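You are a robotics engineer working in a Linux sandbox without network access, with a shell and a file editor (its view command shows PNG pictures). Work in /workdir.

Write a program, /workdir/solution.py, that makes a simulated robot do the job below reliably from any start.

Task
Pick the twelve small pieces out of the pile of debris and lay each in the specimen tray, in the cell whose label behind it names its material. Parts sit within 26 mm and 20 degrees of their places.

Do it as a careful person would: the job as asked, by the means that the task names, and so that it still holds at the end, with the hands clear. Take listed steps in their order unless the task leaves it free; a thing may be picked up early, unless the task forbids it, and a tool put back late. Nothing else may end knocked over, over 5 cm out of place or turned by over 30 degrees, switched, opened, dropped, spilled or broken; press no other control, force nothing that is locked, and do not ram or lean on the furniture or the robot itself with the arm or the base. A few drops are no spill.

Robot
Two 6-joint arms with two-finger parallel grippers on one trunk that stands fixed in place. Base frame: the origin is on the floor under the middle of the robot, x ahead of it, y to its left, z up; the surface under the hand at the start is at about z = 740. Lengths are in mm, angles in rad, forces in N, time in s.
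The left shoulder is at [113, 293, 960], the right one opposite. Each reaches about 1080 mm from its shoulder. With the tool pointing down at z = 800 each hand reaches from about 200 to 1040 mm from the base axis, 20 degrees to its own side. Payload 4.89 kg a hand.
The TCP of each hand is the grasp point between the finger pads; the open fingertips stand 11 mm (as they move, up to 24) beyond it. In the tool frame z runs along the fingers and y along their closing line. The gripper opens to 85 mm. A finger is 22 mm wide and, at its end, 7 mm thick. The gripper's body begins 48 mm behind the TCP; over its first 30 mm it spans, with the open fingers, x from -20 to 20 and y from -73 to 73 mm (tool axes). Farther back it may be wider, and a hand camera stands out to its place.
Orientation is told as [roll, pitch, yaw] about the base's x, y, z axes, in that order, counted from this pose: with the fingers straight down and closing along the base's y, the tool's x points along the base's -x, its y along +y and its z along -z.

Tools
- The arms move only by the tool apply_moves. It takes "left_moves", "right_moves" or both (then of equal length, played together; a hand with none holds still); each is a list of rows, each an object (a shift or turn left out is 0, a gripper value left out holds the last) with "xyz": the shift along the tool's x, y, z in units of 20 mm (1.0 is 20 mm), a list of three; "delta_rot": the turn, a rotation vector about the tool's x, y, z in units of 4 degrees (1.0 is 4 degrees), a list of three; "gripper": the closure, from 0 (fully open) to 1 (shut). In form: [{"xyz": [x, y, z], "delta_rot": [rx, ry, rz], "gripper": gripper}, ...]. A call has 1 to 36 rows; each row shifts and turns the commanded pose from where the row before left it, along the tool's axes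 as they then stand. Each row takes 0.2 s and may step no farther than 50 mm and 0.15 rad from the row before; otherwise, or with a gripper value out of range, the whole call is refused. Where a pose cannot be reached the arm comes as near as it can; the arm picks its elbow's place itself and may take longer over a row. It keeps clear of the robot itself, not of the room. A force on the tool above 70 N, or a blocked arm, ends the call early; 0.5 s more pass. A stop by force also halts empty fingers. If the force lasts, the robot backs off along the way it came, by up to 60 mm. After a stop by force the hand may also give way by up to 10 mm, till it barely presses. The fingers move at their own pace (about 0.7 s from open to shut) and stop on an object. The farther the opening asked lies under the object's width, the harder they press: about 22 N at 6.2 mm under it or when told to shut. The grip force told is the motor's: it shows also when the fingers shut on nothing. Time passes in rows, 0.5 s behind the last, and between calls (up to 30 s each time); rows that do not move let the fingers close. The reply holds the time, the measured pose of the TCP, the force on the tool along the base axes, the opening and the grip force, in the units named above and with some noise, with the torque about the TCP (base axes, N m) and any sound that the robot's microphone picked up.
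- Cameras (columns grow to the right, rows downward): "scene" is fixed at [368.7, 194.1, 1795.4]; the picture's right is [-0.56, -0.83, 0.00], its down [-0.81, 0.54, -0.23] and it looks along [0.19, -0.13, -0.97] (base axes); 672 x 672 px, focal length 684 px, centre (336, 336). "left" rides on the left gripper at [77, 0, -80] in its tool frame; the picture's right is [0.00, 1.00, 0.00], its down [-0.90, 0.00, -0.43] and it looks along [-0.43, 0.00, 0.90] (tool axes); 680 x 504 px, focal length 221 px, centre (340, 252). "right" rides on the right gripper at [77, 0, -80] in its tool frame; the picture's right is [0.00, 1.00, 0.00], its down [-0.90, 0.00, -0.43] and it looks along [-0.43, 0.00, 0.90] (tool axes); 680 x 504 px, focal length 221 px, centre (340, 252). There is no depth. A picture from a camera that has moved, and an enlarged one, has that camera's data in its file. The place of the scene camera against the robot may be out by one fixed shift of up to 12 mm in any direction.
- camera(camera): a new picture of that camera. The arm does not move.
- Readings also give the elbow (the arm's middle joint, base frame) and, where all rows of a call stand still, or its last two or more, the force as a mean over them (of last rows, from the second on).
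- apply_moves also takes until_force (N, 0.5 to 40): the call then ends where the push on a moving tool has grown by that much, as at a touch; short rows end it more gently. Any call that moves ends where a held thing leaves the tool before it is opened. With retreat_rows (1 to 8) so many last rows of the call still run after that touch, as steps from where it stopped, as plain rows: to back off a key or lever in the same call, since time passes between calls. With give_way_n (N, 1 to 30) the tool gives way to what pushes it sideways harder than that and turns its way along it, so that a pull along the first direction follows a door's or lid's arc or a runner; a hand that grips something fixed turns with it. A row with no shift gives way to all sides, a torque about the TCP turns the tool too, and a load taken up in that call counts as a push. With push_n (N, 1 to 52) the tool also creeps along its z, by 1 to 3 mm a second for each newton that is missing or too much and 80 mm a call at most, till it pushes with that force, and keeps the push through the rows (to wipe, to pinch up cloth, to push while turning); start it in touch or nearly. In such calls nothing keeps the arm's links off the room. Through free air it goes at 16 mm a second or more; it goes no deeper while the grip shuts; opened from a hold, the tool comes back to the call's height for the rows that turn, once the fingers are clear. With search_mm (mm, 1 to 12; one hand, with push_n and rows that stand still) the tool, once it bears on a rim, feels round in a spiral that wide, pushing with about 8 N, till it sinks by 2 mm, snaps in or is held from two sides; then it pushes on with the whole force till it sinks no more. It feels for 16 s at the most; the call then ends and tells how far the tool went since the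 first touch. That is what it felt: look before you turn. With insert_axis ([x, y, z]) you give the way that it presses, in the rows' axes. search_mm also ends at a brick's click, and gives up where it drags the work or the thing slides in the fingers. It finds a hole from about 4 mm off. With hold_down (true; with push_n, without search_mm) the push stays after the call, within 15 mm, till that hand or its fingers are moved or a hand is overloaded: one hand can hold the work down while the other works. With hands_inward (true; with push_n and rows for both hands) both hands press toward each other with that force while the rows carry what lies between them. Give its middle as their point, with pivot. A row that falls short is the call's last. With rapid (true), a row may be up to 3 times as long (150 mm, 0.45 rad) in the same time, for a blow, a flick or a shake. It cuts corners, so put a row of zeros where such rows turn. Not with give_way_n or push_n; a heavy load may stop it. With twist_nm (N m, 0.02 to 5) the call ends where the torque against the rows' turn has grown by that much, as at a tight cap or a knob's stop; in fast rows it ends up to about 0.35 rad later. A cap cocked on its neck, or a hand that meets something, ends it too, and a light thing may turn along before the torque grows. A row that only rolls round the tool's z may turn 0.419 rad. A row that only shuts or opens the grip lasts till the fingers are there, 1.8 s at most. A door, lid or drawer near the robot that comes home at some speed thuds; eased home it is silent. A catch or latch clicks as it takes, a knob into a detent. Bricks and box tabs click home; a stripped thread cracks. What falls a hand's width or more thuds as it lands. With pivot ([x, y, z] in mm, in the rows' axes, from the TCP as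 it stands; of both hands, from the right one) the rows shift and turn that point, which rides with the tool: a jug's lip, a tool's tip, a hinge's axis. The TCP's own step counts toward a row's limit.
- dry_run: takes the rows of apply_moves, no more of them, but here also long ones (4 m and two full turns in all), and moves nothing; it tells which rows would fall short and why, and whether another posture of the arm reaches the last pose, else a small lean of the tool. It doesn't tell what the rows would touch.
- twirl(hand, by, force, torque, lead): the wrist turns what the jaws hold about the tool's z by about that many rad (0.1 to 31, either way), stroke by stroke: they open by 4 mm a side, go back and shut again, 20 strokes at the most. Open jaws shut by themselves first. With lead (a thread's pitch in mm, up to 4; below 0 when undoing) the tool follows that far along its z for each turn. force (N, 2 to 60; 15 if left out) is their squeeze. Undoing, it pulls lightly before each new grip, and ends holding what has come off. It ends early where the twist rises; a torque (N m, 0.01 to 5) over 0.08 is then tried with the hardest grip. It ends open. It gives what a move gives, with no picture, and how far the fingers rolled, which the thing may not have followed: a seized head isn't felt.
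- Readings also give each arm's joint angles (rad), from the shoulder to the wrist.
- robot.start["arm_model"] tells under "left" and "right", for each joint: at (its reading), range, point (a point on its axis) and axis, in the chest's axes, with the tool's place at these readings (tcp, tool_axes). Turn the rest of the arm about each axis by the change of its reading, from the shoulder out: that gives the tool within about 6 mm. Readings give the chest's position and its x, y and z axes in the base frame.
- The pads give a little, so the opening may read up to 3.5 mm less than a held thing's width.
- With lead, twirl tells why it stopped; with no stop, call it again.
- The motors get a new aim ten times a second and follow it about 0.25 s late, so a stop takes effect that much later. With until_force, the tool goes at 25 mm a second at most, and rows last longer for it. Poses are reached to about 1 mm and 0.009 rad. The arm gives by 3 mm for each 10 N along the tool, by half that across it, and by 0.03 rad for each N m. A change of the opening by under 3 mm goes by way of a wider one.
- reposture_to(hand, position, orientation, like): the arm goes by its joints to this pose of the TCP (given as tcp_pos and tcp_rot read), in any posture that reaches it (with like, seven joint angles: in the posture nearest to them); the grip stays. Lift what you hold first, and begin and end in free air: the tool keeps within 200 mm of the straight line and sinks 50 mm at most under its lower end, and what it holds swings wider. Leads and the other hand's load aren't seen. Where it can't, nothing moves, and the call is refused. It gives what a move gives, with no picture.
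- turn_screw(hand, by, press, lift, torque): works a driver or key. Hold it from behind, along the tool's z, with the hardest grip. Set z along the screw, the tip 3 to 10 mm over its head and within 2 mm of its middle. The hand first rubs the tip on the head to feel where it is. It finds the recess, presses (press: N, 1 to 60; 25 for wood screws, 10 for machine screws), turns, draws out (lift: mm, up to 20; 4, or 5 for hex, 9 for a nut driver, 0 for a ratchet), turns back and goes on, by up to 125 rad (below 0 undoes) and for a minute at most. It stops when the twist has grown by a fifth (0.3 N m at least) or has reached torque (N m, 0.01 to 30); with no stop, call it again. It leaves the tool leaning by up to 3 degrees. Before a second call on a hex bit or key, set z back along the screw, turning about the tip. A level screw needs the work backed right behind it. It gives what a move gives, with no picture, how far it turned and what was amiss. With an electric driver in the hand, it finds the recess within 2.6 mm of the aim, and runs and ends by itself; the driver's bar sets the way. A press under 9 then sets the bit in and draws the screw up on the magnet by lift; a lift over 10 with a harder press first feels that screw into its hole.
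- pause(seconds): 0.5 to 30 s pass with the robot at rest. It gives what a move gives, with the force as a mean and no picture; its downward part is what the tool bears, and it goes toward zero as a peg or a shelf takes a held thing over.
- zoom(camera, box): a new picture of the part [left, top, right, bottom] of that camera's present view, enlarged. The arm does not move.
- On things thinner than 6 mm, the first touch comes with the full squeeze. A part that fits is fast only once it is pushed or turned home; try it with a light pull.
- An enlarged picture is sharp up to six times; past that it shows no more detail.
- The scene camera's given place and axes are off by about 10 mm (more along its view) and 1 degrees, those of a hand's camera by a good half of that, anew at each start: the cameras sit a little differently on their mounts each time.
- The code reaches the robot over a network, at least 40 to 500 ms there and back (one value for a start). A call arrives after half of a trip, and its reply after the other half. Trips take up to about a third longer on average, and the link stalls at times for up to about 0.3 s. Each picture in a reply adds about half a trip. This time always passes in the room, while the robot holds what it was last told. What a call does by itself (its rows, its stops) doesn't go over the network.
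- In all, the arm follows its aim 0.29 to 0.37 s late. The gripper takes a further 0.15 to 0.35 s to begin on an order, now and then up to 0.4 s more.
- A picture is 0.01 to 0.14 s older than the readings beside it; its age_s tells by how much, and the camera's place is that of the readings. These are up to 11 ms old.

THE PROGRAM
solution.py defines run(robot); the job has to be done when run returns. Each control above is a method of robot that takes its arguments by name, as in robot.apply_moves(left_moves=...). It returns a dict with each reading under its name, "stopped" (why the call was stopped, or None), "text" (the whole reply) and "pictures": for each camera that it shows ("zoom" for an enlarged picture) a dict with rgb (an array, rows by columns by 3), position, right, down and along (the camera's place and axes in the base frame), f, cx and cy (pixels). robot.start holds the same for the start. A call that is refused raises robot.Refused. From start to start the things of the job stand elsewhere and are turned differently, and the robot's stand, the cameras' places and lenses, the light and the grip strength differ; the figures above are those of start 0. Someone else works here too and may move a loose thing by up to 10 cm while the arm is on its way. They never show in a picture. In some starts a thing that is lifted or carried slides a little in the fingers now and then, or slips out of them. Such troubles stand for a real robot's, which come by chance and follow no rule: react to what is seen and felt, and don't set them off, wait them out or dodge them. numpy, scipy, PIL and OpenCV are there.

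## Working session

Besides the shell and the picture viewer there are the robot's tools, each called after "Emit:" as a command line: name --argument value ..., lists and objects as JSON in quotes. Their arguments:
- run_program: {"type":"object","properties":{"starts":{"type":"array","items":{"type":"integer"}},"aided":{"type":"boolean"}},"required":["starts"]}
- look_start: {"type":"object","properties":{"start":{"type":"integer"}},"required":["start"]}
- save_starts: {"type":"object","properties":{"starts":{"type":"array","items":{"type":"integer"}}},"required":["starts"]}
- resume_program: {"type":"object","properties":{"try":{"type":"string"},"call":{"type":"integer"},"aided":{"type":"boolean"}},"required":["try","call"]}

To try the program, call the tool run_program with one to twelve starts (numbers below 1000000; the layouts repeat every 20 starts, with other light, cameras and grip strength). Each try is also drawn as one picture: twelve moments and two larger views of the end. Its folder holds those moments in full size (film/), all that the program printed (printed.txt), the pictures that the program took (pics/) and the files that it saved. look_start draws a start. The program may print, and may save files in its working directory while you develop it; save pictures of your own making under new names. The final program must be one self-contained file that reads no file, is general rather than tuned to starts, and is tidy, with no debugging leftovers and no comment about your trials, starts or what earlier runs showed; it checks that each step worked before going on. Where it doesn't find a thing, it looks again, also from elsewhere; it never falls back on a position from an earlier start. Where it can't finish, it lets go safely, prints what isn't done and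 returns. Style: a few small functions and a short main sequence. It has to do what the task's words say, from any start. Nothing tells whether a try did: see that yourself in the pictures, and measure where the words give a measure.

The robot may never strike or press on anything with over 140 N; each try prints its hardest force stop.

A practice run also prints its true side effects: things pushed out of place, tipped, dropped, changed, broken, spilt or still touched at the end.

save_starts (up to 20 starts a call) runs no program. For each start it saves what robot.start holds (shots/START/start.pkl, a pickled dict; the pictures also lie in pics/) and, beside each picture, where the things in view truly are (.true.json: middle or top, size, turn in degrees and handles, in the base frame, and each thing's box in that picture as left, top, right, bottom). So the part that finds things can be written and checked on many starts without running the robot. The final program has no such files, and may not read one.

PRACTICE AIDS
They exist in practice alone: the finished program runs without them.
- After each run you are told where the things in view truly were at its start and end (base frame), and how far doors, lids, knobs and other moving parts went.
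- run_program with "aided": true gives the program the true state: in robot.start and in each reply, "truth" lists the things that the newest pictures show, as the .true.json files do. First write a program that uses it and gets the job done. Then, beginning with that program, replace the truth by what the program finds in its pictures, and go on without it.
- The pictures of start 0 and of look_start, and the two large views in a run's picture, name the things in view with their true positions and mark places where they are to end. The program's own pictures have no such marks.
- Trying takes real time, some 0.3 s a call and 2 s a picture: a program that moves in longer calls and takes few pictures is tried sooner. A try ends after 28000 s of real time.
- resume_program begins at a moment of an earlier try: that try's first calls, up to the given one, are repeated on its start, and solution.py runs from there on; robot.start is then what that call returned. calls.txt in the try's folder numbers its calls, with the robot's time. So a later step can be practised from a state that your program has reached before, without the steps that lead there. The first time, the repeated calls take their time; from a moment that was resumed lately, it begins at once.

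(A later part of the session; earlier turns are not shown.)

Emit:
run_program --starts '[4001,4106,4208,4312,4413,4514,4615,4716,4818,4919]'

```text
start 4001: the program ran to its end; ended at 978 s after 466 calls; force stops 0; side effects: none; picture: runs/023_start4001/film.png
truly, at the start (base frame, mm): brick lump middle [532.0, -254.0, 755.0], turned -109.0 degrees; concrete lump middle [324.0, 445.0, 755.0], turned 127.0 degrees; asphalt lump middle [331.0, -449.0, 753.0], turned -68.0 degrees; tile shard middle [570.0, -9.0, 749.0], turned 154.0 degrees; plaster chunk middle [591.0, -163.0, 752.0], turned -70.0 degrees; insulation chunk middle [347.0, 370.0, 756.0], turned 6.0 degrees; pine stub middle [426.0, 317.0, 760.0], turned 139.0 degrees; chipboard corner middle [343.0, -325.0, 749.0], turned 132.0 degrees; waste pipe ring middle [551.0, -90.0, 752.0], turned -55.0 degrees; copper elbow middle [527.0, -172.0, 751.0], turned -88.0 degrees; brass fitting middle [393.0, -474.0, 754.0], turned -126.0 degrees; rusty nut middle [327.0, 250.0, 749.0], turned -47.0 degrees; old slat middle [654.0, -428.0, 776.0], turned -113.0 degrees; plasterboard slab middle [488.0, 253.0, 746.0], turned 8.0 degrees; long pine slat middle [724.0, 245.0, 773.0], turned -42.0 degrees; old slat middle [755.0, 248.0, 788.0], turned -144.0 degrees
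truly, at the end (base frame, mm): brick lump middle [433.0, 118.0, 763.0], turned 0.0 degrees; concrete lump middle [433.0, 50.0, 763.0], turned 0.0 degrees; asphalt lump middle [434.0, -15.0, 761.0], turned 0.0 degrees; tile shard middle [433.0, -84.0, 757.0], turned 0.0 degrees; plaster chunk middle [432.0, -151.0, 760.0], turned 2.0 degrees; insulation chunk middle [434.0, -217.0, 764.0], turned 2.0 degrees; pine stub middle [351.0, 117.0, 760.0], turned 0.0 degrees; chipboard corner middle [350.0, 51.0, 757.0], turned 0.0 degrees; waste pipe ring middle [350.0, -16.0, 760.0], turned -61.0 degrees; copper elbow middle [355.0, -84.0, 759.0], turned 2.0 degrees; brass fitting middle [351.0, -151.0, 762.0], turned -120.0 degrees; rusty nut middle [351.0, -217.0, 757.0], turned 60.0 degrees; plastic moulding middle [539.0, 477.0, 779.0], turned -115.0 degrees; faced slab middle [480.0, -568.0, 746.0], turned -151.0 degrees; plywood slab middle [509.0, 482.0, 758.0], turned -1.0 degrees; old slat middle [546.0, 479.0, 770.0], turned -109.0 degrees
All twelve pieces lie in their cells.

start 4106: the program ran to its end; ended at 997 s after 455 calls; force stops 0; side effects: none; picture: runs/023_start4106/film.png
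truly, at the start (base frame, mm): brick lump middle [723.0, -438.0, 761.0], turned 94.0 degrees; concrete lump middle [640.0, 287.0, 755.0], turned 111.0 degrees; asphalt lump middle [618.0, -505.0, 753.0], turned -63.0 degrees; tile shard middle [858.0, 91.0, 749.0], turned -89.0 degrees; plaster chunk middle [891.0, -70.0, 752.0], turned 58.0 degrees; insulation chunk middle [598.0, 369.0, 756.0], turned -170.0 degrees; pine stub middle [658.0, 438.0, 752.0], turned 101.0 degrees; chipboard corner middle [650.0, -348.0, 749.0], turned 4.0 degrees; waste pipe ring middle [825.0, 3.0, 752.0], turned 0.0 degrees; copper elbow middle [876.0, -173.0, 751.0], turned -84.0 degrees; brass fitting middle [863.0, -251.0, 754.0], turned -141.0 degrees; rusty nut middle [692.0, 373.0, 749.0], turned -165.0 degrees; plywood slab middle [799.0, -368.0, 745.0], turned -178.0 degrees; plasterboard slab middle [792.0, 258.0, 746.0], turned -10.0 degrees; faced slab middle [780.0, -568.0, 746.0], turned -151.0 degrees; specimen tray middle [700.0, -50.0, 752.0], turned -90.0 degrees
truly, at the end (base frame, mm): brick lump middle [733.0, 118.0, 763.0], turned 0.0 degrees; concrete lump middle [733.0, 51.0, 763.0], turned -1.0 degrees; asphalt lump middle [735.0, -16.0, 761.0], turned -1.0 degrees; tile shard middle [732.0, -84.0, 757.0], turned -1.0 degrees; plaster chunk middle [734.0, -150.0, 760.0], turned 3.0 degrees; insulation chunk middle [733.0, -217.0, 764.0], turned 2.0 degrees; pine stub middle [652.0, 117.0, 760.0], turned 0.0 degrees; chipboard corner middle [651.0, 51.0, 757.0], turned 0.0 degrees; waste pipe ring middle [650.0, -17.0, 760.0], turned -30.0 degrees; copper elbow middle [653.0, -86.0, 759.0], turned -6.0 degrees; brass fitting middle [651.0, -151.0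, 762.0], turned -120.0 degrees; rusty nut middle [652.0, -219.0, 757.0], turned 120.0 degrees
All twelve pieces lie in their cells.

start 4208: the program ran to its end; ended at 1197 s after 542 calls; force stops 0; side effects: none; picture: runs/023_start4208/film.png
truly, at the start (base frame, mm): brick lump middle [457.0, -246.0, 760.0], turned 83.0 degrees; concrete lump middle [419.0, 360.0, 768.0], turned 28.0 degrees; asphalt lump middle [299.0, -387.0, 753.0], turned 92.0 degrees; tile shard middle [563.0, 159.0, 749.0], turned 42.0 degrees; plaster chunk middle [588.0, -44.0, 752.0], turned 10.0 degrees; insulation chunk middle [333.0, 447.0, 756.0], turned -63.0 degrees; pine stub middle [421.0, 276.0, 764.0], turned -144.0 degrees; chipboard corner middle [350.0, -275.0, 749.0], turned 116.0 degrees; waste pipe ring middle [545.0, 75.0, 752.0], turned -44.0 degrees; copper elbow middle [588.0, -169.0, 751.0], turned 100.0 degrees; brass fitting middle [356.0, -356.0, 754.0], turned -54.0 degrees; rusty nut middle [304.0, 336.0, 749.0], turned 160.0 degrees; long pine slat middle [724.0, 295.0, 773.0], turned -42.0 degrees; old slat middle [755.0, 297.0, 788.0], turned -144.0 degrees; long pine slat middle [723.0, 182.0, 770.0], turned -152.0 degrees; hardboard slab middle [691.0, 160.0, 761.0], turned -119.0 degrees
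truly, at the end (base frame, mm): brick lump middle [433.0, 169.0, 763.0], turned 0.0 degrees; concrete lump middle [432.0, 101.0, 763.0], turned 0.0 degrees; asphalt lump middle [432.0, 33.0, 761.0], turned 0.0 degrees; tile shard middle [433.0, -33.0, 757.0], turned 0.0 degrees; plaster chunk middle [433.0, -100.0, 760.0], turned 0.0 degrees; insulation chunk middle [433.0, -166.0, 764.0], turned 1.0 degrees; pine stub middle [352.0, 168.0, 760.0], turned 0.0 degrees; chipboard corner middle [352.0, 101.0, 757.0], turned -1.0 degrees; waste pipe ring middle [352.0, 35.0, 760.0], turned -31.0 degrees; copper elbow middle [356.0, -35.0, 759.0], turned 3.0 degrees; brass fitting middle [352.0, -99.0, 762.0], turned 1.0 degrees; rusty nut middle [351.0, -168.0, 757.0], turned -120.0 degrees; plastic moulding middle [539.0, 527.0, 779.0], turned -115.0 degrees; plywood slab middle [509.0, 531.0, 758.0], turned -1.0 degrees; old slat middle [546.0, 529.0, 770.0], turned -109.0 degrees; faced slab middle [479.0, -518.0, 746.0], turned -151.0 degrees
All twelve pieces lie in their cells.

start 4312: the program ran to its end; ended at 1084 s after 475 calls; force stops 0; side effects: none; picture: runs/023_start4312/film.png
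truly, at the start (base frame, mm): brick lump middle [598.0, -138.0, 755.0], turned 120.0 degrees; concrete lump middle [515.0, 156.0, 768.0], turned 67.0 degrees; asphalt lump middle [348.0, -586.0, 753.0], turned 19.0 degrees; tile shard middle [552.0, -59.0, 749.0], turned 64.0 degrees; plaster chunk middle [531.0, -204.0, 752.0], turned -68.0 degrees; insulation chunk middle [346.0, 370.0, 756.0], turned 122.0 degrees; pine stub middle [320.0, 250.0, 752.0], turned -67.0 degrees; chipboard corner middle [327.0, -443.0, 749.0], turned -14.0 degrees; waste pipe ring middle [576.0, 39.0, 752.0], turned 176.0 degrees; copper elbow middle [538.0, -296.0, 751.0], turned 105.0 degrees; brass fitting middle [564.0, -367.0, 754.0], turned -56.0 degrees; rusty nut middle [334.0, 93.0, 749.0], turned 179.0 degrees; old slat middle [653.0, -528.0, 776.0], turned -113.0 degrees; long pine slat middle [724.0, 145.0, 773.0], turned -42.0 degrees; hardboard slab middle [691.0, 10.0, 761.0], turned -119.0 degrees; long pine slat middle [723.0, 32.0, 770.0], turned -152.0 degrees
truly, at the end (base frame, mm): brick lump middle [430.0, 18.0, 763.0], turned 0.0 degrees; concrete lump middle [433.0, -49.0, 763.0], turned 0.0 degrees; asphalt lump middle [433.0, -117.0, 761.0], turned -1.0 degrees; tile shard middle [436.0, -183.0, 757.0], turned 0.0 degrees; plaster chunk middle [434.0, -251.0, 760.0], turned 2.0 degrees; insulation chunk middle [434.0, -318.0, 764.0], turned 1.0 degrees; pine stub middle [350.0, 18.0, 760.0], turned 0.0 degrees; chipboard corner middle [351.0, -49.0, 757.0], turned 0.0 degrees; waste pipe ring middle [351.0, -116.0, 760.0], turned -164.0 degrees; copper elbow middle [355.0, -187.0, 759.0], turned 1.0 degrees; brass fitting middle [351.0, -252.0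, 762.0], turned -59.0 degrees; rusty nut middle [352.0, -321.0, 757.0], turned -119.0 degrees; faced slab middle [479.0, -668.0, 746.0], turned -151.0 degrees; plywood slab middle [510.0, -458.0, 745.0], turned -170.0 degrees; plastic moulding middle [539.0, 377.0, 779.0], turned -115.0 degrees; plywood slab middle [509.0, 381.0, 758.0], turned -1.0 degrees
All twelve pieces lie in their cells.

start 4413: the program ran to its end; ended at 990 s after 482 calls; force stops 0; side effects: none; picture: runs/023_start4413/film.png
truly, at the start (base frame, mm): brick lump middle [355.0, -557.0, 755.0], turned -104.0 degrees; concrete lump middle [359.0, 265.0, 761.0], turned 7.0 degrees; asphalt lump middle [294.0, -393.0, 753.0], turned -12.0 degrees; tile shard middle [520.0, 58.0, 749.0], turned 80.0 degrees; plaster chunk middle [556.0, -149.0, 752.0], turned -10.0 degrees; insulation chunk middle [345.0, 383.0, 756.0], turned -58.0 degrees; pine stub middle [449.0, 244.0, 764.0], turned -95.0 degrees; chipboard corner middle [364.0, -425.0, 749.0], turned 133.0 degrees; waste pipe ring middle [536.0, -55.0, 752.0], turned -52.0 degrees; copper elbow middle [543.0, -227.0, 751.0], turned -168.0 degrees; brass fitting middle [334.0, -303.0, 754.0], turned -47.0 degrees; rusty nut middle [446.0, 364.0, 749.0], turned -30.0 degrees; long pine slat middle [666.0, 70.0, 749.0], turned -87.0 degrees; hardboard slab middle [690.0, 111.0, 761.0], turned -119.0 degrees; plastic moulding middle [717.0, 58.0, 755.0], turned -83.0 degrees; long pine slat middle [723.0, 132.0, 770.0], turned -152.0 degrees
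truly, at the end (base frame, mm): brick lump middle [432.0, 119.0, 763.0], turned 0.0 degrees; concrete lump middle [434.0, 53.0, 763.0], turned 0.0 degrees; asphalt lump middle [433.0, -15.0, 761.0], turned -2.0 degrees; tile shard middle [433.0, -82.0, 757.0], turned 0.0 degrees; plaster chunk middle [433.0, -149.0, 760.0], turned 1.0 degrees; insulation chunk middle [433.0, -216.0, 764.0], turned 0.0 degrees; pine stub middle [354.0, 118.0, 760.0], turned 0.0 degrees; chipboard corner middle [352.0, 51.0, 757.0], turned 0.0 degrees; waste pipe ring middle [352.0, -16.0, 760.0], turned -20.0 degrees; copper elbow middle [354.0, -84.0, 759.0], turned 3.0 degrees; brass fitting middle [350.0, -149.0, 762.0], turned -56.0 degrees; rusty nut middle [352.0, -217.0, 757.0], turned 0.0 degrees; plastic moulding middle [539.0, 477.0, 779.0], turned -115.0 degrees; faced slab middle [480.0, -568.0, 746.0], turned -151.0 degrees; plywood slab middle [509.0, 482.0, 758.0], turned -1.0 degrees; old slat middle [546.0, 479.0, 770.0], turned -109.0 degrees
All twelve pieces lie in their cells.

start 4514: the program ran to its end; ended at 996 s after 470 calls; force stops 0; side effects: none; picture: runs/023_start4514/film.png
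truly, at the start (base frame, mm): brick lump middle [555.0, -236.0, 764.0], turned -110.0 degrees; concrete lump middle [396.0, 399.0, 768.0], turned -72.0 degrees; asphalt lump middle [364.0, -333.0, 753.0], turned 169.0 degrees; tile shard middle [534.0, 192.0, 749.0], turned 172.0 degrees; plaster chunk middle [566.0, 18.0, 752.0], turned 174.0 degrees; insulation chunk middle [317.0, 377.0, 756.0], turned 57.0 degrees; pine stub middle [411.0, 468.0, 752.0], turned -176.0 degrees; chipboard corner middle [338.0, -399.0, 749.0], turned -123.0 degrees; waste pipe ring middle [577.0, 92.0, 752.0], turned 48.0 degrees; copper elbow middle [577.0, -112.0, 751.0], turned -91.0 degrees; brass fitting middle [321.0, -198.0, 754.0], turned 91.0 degrees; rusty nut middle [319.0, 294.0, 749.0], turned -91.0 degrees; old slat middle [755.0, 347.0, 788.0], turned -144.0 degrees; long pine slat middle [724.0, 345.0, 773.0], turned -42.0 degrees; old slat middle [764.0, 367.0, 773.0], turned -51.0 degrees; plywood slab middle [742.0, 377.0, 758.0], turned -96.0 degrees
truly, at the end (base frame, mm): brick lump middle [432.0, 218.0, 763.0], turned 0.0 degrees; concrete lump middle [433.0, 152.0, 763.0], turned 0.0 degrees; asphalt lump middle [434.0, 83.0, 761.0], turned 0.0 degrees; tile shard middle [434.0, 17.0, 757.0], turned 1.0 degrees; plaster chunk middle [435.0, -50.0, 760.0], turned 1.0 degrees; insulation chunk middle [434.0, -117.0, 764.0], turned 2.0 degrees; pine stub middle [351.0, 217.0, 760.0], turned 0.0 degrees; chipboard corner middle [350.0, 150.0, 757.0], turned 1.0 degrees; waste pipe ring middle [351.0, 83.0, 760.0], turned 30.0 degrees; copper elbow middle [354.0, 14.0, 759.0], turned 3.0 degrees; brass fitting middle [353.0, -52.0, 762.0], turned 120.0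 degrees; rusty nut middle [353.0, -118.0, 757.0], turned 0.0 degrees; plastic moulding middle [539.0, 577.0, 779.0], turned -115.0 degrees; plywood slab middle [509.0, 581.0, 758.0], turned -1.0 degrees; old slat middle [546.0, 579.0, 770.0], turned -109.0 degrees; plasterboard slab middle [505.0, 568.0, 746.0], turned -13.0 degrees
All twelve pieces lie in their cells.

start 4615: the program ran to its end; ended at 1103 s after 454 calls; force stops 0; side effects: none; picture: runs/023_start4615/film.png
truly, at the start (base frame, mm): brick lump middle [653.0, -362.0, 759.0], turned 145.0 degrees; concrete lump middle [678.0, 347.0, 768.0], turned 90.0 degrees; asphalt lump middle [582.0, -443.0, 753.0], turned 141.0 degrees; tile shard middle [805.0, 160.0, 749.0], turned -4.0 degrees; plaster chunk middle [771.0, -10.0, 752.0], turned 86.0 degrees; insulation chunk middle [575.0, 415.0, 756.0], turned 125.0 degrees; pine stub middle [739.0, 381.0, 764.0], turned -3.0 degrees; chipboard corner middle [565.0, -254.0, 749.0], turned 107.0 degrees; waste pipe ring middle [811.0, 78.0, 752.0], turned 94.0 degrees; copper elbow middle [841.0, -101.0, 751.0], turned -179.0 degrees; brass fitting middle [721.0, -326.0, 763.0], turned 80.0 degrees; rusty nut middle [572.0, 255.0, 749.0], turned -55.0 degrees; plywood slab middle [747.0, -302.0, 744.0], turned 171.0 degrees; old slat middle [904.0, -378.0, 776.0], turned -113.0 degrees; long pine slat middle [866.0, -457.0, 761.0], turned -159.0 degrees; faced slab middle [730.0, -518.0, 746.0], turned -151.0 degrees
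truly, at the end (base frame, mm): brick lump middle [684.0, 168.0, 763.0], turned -1.0 degrees; concrete lump middle [684.0, 102.0, 763.0], turned 0.0 degrees; asphalt lump middle [683.0, 34.0, 761.0], turned 0.0 degrees; tile shard middle [683.0, -33.0, 757.0], turned 0.0 degrees; plaster chunk middle [684.0, -100.0, 760.0], turned 1.0 degrees; insulation chunk middle [683.0, -167.0, 764.0], turned 1.0 degrees; pine stub middle [602.0, 168.0, 760.0], turned 0.0 degrees; chipboard corner middle [602.0, 101.0, 757.0], turned 0.0 degrees; waste pipe ring middle [601.0, 33.0, 760.0], turned 60.0 degrees; copper elbow middle [603.0, -34.0, 759.0], turned 2.0 degrees; brass fitting middle [602.0, -100.0, 762.0], turned 60.0 degrees; rusty nut middle [601.0, -167.0, 757.0], turned -120.0 degrees
All twelve pieces lie in their cells.

start 4716: the program ran to its end; ended at 858 s after 457 calls; force stops 0; side effects: none; picture: runs/023_start4716/film.png
truly, at the start (base frame, mm): brick lump middle [404.0, -245.0, 760.0], turned -124.0 degrees; concrete lump middle [415.0, 439.0, 768.0], turned 99.0 degrees; asphalt lump middle [359.0, -321.0, 753.0], turned -4.0 degrees; tile shard middle [580.0, 115.0, 749.0], turned 120.0 degrees; plaster chunk middle [597.0, 24.0, 752.0], turned -82.0 degrees; insulation chunk middle [303.0, 394.0, 756.0], turned 154.0 degrees; pine stub middle [584.0, 427.0, 752.0], turned -84.0 degrees; chipboard corner middle [321.0, -204.0, 749.0], turned 126.0 degrees; waste pipe ring middle [553.0, -55.0, 752.0], turned -113.0 degrees; copper elbow middle [586.0, -131.0, 751.0], turned -167.0 degrees; brass fitting middle [516.0, -132.0, 754.0], turned 172.0 degrees; rusty nut middle [379.0, 521.0, 749.0], turned 82.0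 degrees; hardboard slab middle [691.0, 210.0, 761.0], turned -119.0 degrees; long pine slat middle [723.0, 232.0, 770.0], turned -152.0 degrees; long pine slat middle [666.0, 170.0, 749.0], turned -87.0 degrees; long pine slat middle [724.0, 345.0, 773.0], turned -42.0 degrees
truly, at the end (base frame, mm): brick lump middle [434.0, 217.0, 763.0], turned 0.0 degrees; concrete lump middle [433.0, 151.0, 763.0], turned 0.0 degrees; asphalt lump middle [435.0, 84.0, 761.0], turned 0.0 degrees; tile shard middle [432.0, 16.0, 757.0], turned 0.0 degrees; plaster chunk middle [434.0, -49.0, 760.0], turned 1.0 degrees; insulation chunk middle [434.0, -117.0, 764.0], turned 3.0 degrees; pine stub middle [352.0, 218.0, 760.0], turned 0.0 degrees; chipboard corner middle [350.0, 151.0, 757.0], turned 0.0 degrees; waste pipe ring middle [351.0, 84.0, 760.0], turned -127.0 degrees; copper elbow middle [354.0, 15.0, 759.0], turned 4.0 degrees; brass fitting middle [352.0, -50.0, 762.0], turned -114.0 degrees; rusty nut middle [352.0, -117.0, 757.0], turned 120.0 degrees; plastic moulding middle [539.0, 577.0, 779.0], turned -115.0 degrees; plywood slab middle [509.0, 581.0, 758.0], turned -1.0 degrees; old slat middle [546.0, 579.0, 770.0], turned -109.0 degrees; plasterboard slab middle [505.0, 568.0, 746.0], turned -13.0 degrees
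All twelve pieces lie in their cells.

start 4818: the program ran to its end; ended at 917 s after 449 calls; force stops 0; side effects: none; picture: runs/023_start4818/film.png
truly, at the start (base frame, mm): brick lump middle [610.0, -389.0, 755.0], turned 81.0 degrees; concrete lump middle [846.0, 320.0, 768.0], turned 48.0 degrees; asphalt lump middle [622.0, -552.0, 753.0], turned 173.0 degrees; tile shard middle [845.0, 125.0, 749.0], turned -65.0 degrees; plaster chunk middle [834.0, -44.0, 752.0], turned 115.0 degrees; insulation chunk middle [639.0, 220.0, 756.0], turned -144.0 degrees; pine stub middle [740.0, 353.0, 759.0], turned 145.0 degrees; chipboard corner middle [893.0, -85.0, 749.0], turned -92.0 degrees; waste pipe ring middle [895.0, -8.0, 752.0], turned 94.0 degrees; copper elbow middle [882.0, -156.0, 751.0], turned -82.0 degrees; brass fitting middle [768.0, -319.0, 763.0], turned 177.0 degrees; rusty nut middle [639.0, 454.0, 749.0], turned 76.0 degrees; plywood slab middle [754.0, -356.0, 744.0], turned 176.0 degrees; plasterboard slab middle [810.0, 283.0, 746.0], turned 8.0 degrees; specimen tray middle [700.0, -50.0, 752.0], turned -90.0 degrees; plasterboard slab middle [805.0, 468.0, 746.0], turned -13.0 degrees
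truly, at the end (base frame, mm): brick lump middle [733.0, 118.0, 763.0], turned 0.0 degrees; concrete lump middle [733.0, 52.0, 763.0], turned 0.0 degrees; asphalt lump middle [734.0, -17.0, 761.0], turned -2.0 degrees; tile shard middle [734.0, -84.0, 757.0], turned 0.0 degrees; plaster chunk middle [733.0, -150.0, 760.0], turned 1.0 degrees; insulation chunk middle [732.0, -219.0, 764.0], turned 0.0 degrees; pine stub middle [652.0, 117.0, 760.0], turned 0.0 degrees; chipboard corner middle [651.0, 51.0, 757.0], turned 0.0 degrees; waste pipe ring middle [652.0, -16.0, 760.0], turned 121.0 degrees; copper elbow middle [654.0, -88.0, 759.0], turned -6.0 degrees; brass fitting middle [651.0, -150.0, 762.0], turned 180.0 degrees; rusty nut middle [651.0, -219.0, 757.0], turned -60.0 degrees
All twelve pieces lie in their cells.

start 4919: the program ran to its end; ended at 932 s after 464 calls; force stops 0; side effects: none; picture: runs/023_start4919/film.png
truly, at the start (base frame, mm): brick lump middle [586.0, -274.0, 764.0], turned 146.0 degrees; concrete lump middle [614.0, 311.0, 768.0], turned 163.0 degrees; asphalt lump middle [376.0, -363.0, 753.0], turned -50.0 degrees; tile shard middle [389.0, 289.0, 749.0], turned -97.0 degrees; plaster chunk middle [580.0, -16.0, 752.0], turned -98.0 degrees; insulation chunk middle [384.0, 461.0, 756.0], turned -87.0 degrees; pine stub middle [638.0, 245.0, 759.0], turned 100.0 degrees; chipboard corner middle [417.0, -270.0, 749.0], turned 79.0 degrees; waste pipe ring middle [603.0, 68.0, 752.0], turned -153.0 degrees; copper elbow middle [612.0, -184.0, 751.0], turned 87.0 degrees; brass fitting middle [461.0, -340.0, 760.0], turned -80.0 degrees; rusty nut middle [346.0, 383.0, 749.0], turned -81.0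 degrees; old slat middle [704.0, -378.0, 776.0], turned -113.0 degrees; plywood slab middle [560.0, -308.0, 744.0], turned -170.0 degrees; long pine slat middle [666.0, -457.0, 761.0], turned -159.0 degrees; old slat middle [792.0, -353.0, 761.0], turned -22.0 degrees
truly, at the end (base frame, mm): brick lump middle [484.0, 170.0, 763.0], turned 0.0 degrees; concrete lump middle [484.0, 104.0, 763.0], turned 1.0 degrees; asphalt lump middle [482.0, 35.0, 761.0], turned -1.0 degrees; tile shard middle [484.0, -32.0, 757.0], turned 0.0 degrees; plaster chunk middle [483.0, -96.0, 760.0], turned 0.0 degrees; insulation chunk middle [483.0, -168.0, 764.0], turned 2.0 degrees; pine stub middle [401.0, 168.0, 760.0], turned 0.0 degrees; chipboard corner middle [400.0, 103.0, 757.0], turned 0.0 degrees; waste pipe ring middle [401.0, 36.0, 760.0], turned -134.0 degrees; copper elbow middle [406.0, -34.0, 759.0], turned 3.0 degrees; brass fitting middle [398.0, -98.0, 762.0], turned 0.0 degrees; rusty nut middle [402.0, -166.0, 757.0], turned 0.0 degrees; plastic moulding middle [589.0, 527.0, 779.0], turned -115.0 degrees; plywood slab middle [559.0, 532.0, 758.0], turned -1.0 degrees; faced slab middle [530.0, -518.0, 746.0], turned -151.0 degrees; old slat middle [596.0, 529.0, 770.0], turned -109.0 degrees
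All twelve pieces lie in their cells.
```

```bash
cd /workdir; md5sum solution.py runs/023_start4919/solution.py runs/021_start2004/solution.py; tail -14 solution.py; f=$(ls runs/023_start4919/pics/*.png | tail -8); echo $f; python - <<'EOF'
import glob,json,cv2,numpy as np
for f in sorted(glob.glob('runs/023_start4919/pics/*.png'))[::-1]:
    im=cv2.imread(f)
    if im.shape[0]==im.shape[1]:
        cv2.imwrite('dev/b.png',cv2.resize(im,(1000,1000),interpolation=cv2.INTER_CUBIC)); print(f); break
EOF
```

```text
db131fb02d6bb117811f746009458702  solution.py
db131fb02d6bb117811f746009458702  runs/023_start4919/solution.py
db131fb02d6bb117811f746009458702  runs/021_start2004/solution.py
        print("Not in their cells: " + ", ".join(missing) if missing else "All twelve pieces lie in their cells.")


def run(robot):
    job = Job(robot)
    try:
        job.find_tray()
        for job.round in ROUNDS:
            if all([job.sort(name) for name in PIECES]):
                break
    except (Trouble, robot.Refused) as reason:
        print("Stopped early:", reason)
    finally:
        job.finish()
runs/023_start4919/pics/501_zoom.png runs/023_start4919/pics/503_zoom.png runs/023_start4919/pics/504_zoom.png runs/023_start4919/pics/506_zoom.png runs/023_start4919/pics/508_zoom.png runs/023_start4919/pics/509_zoom.png runs/023_start4919/pics/511_zoom.png runs/023_start4919/pics/513_zoom.png
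runs/023_start4919/pics/509_zoom.png
```

View /workdir/dev/b.png

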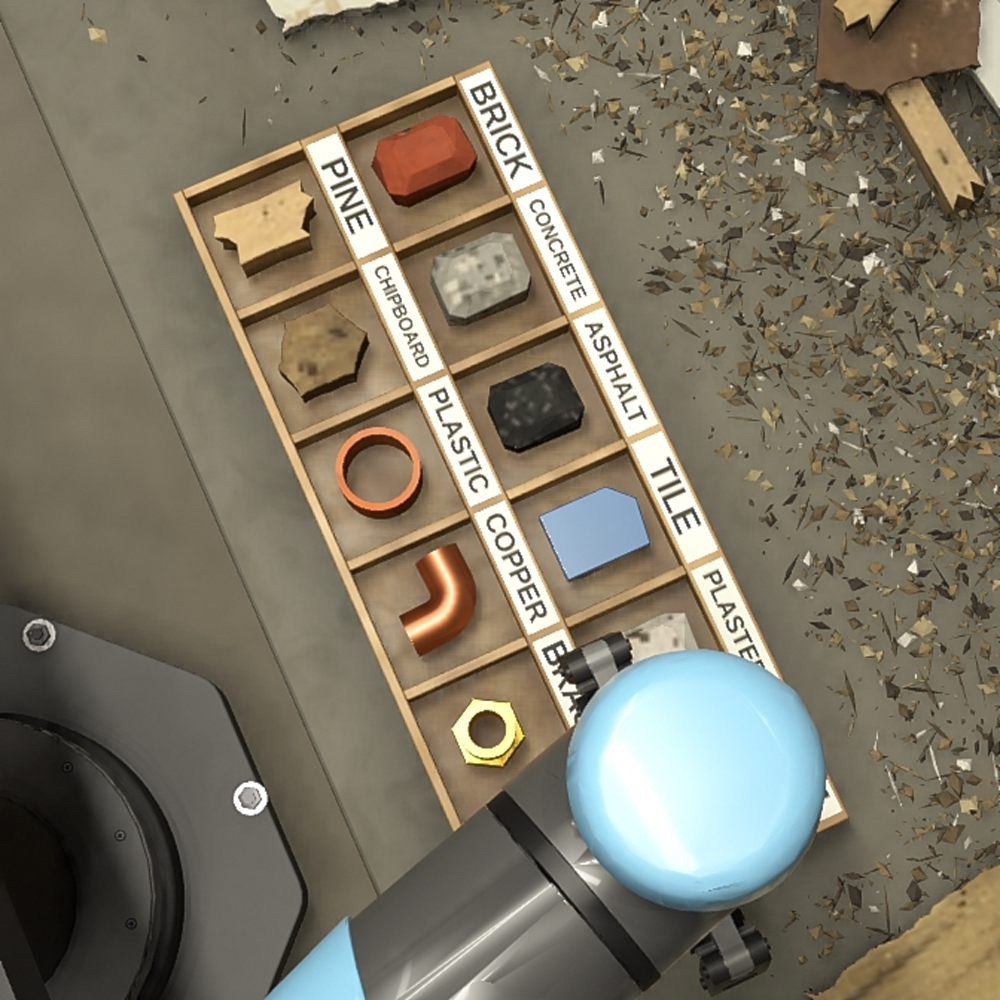

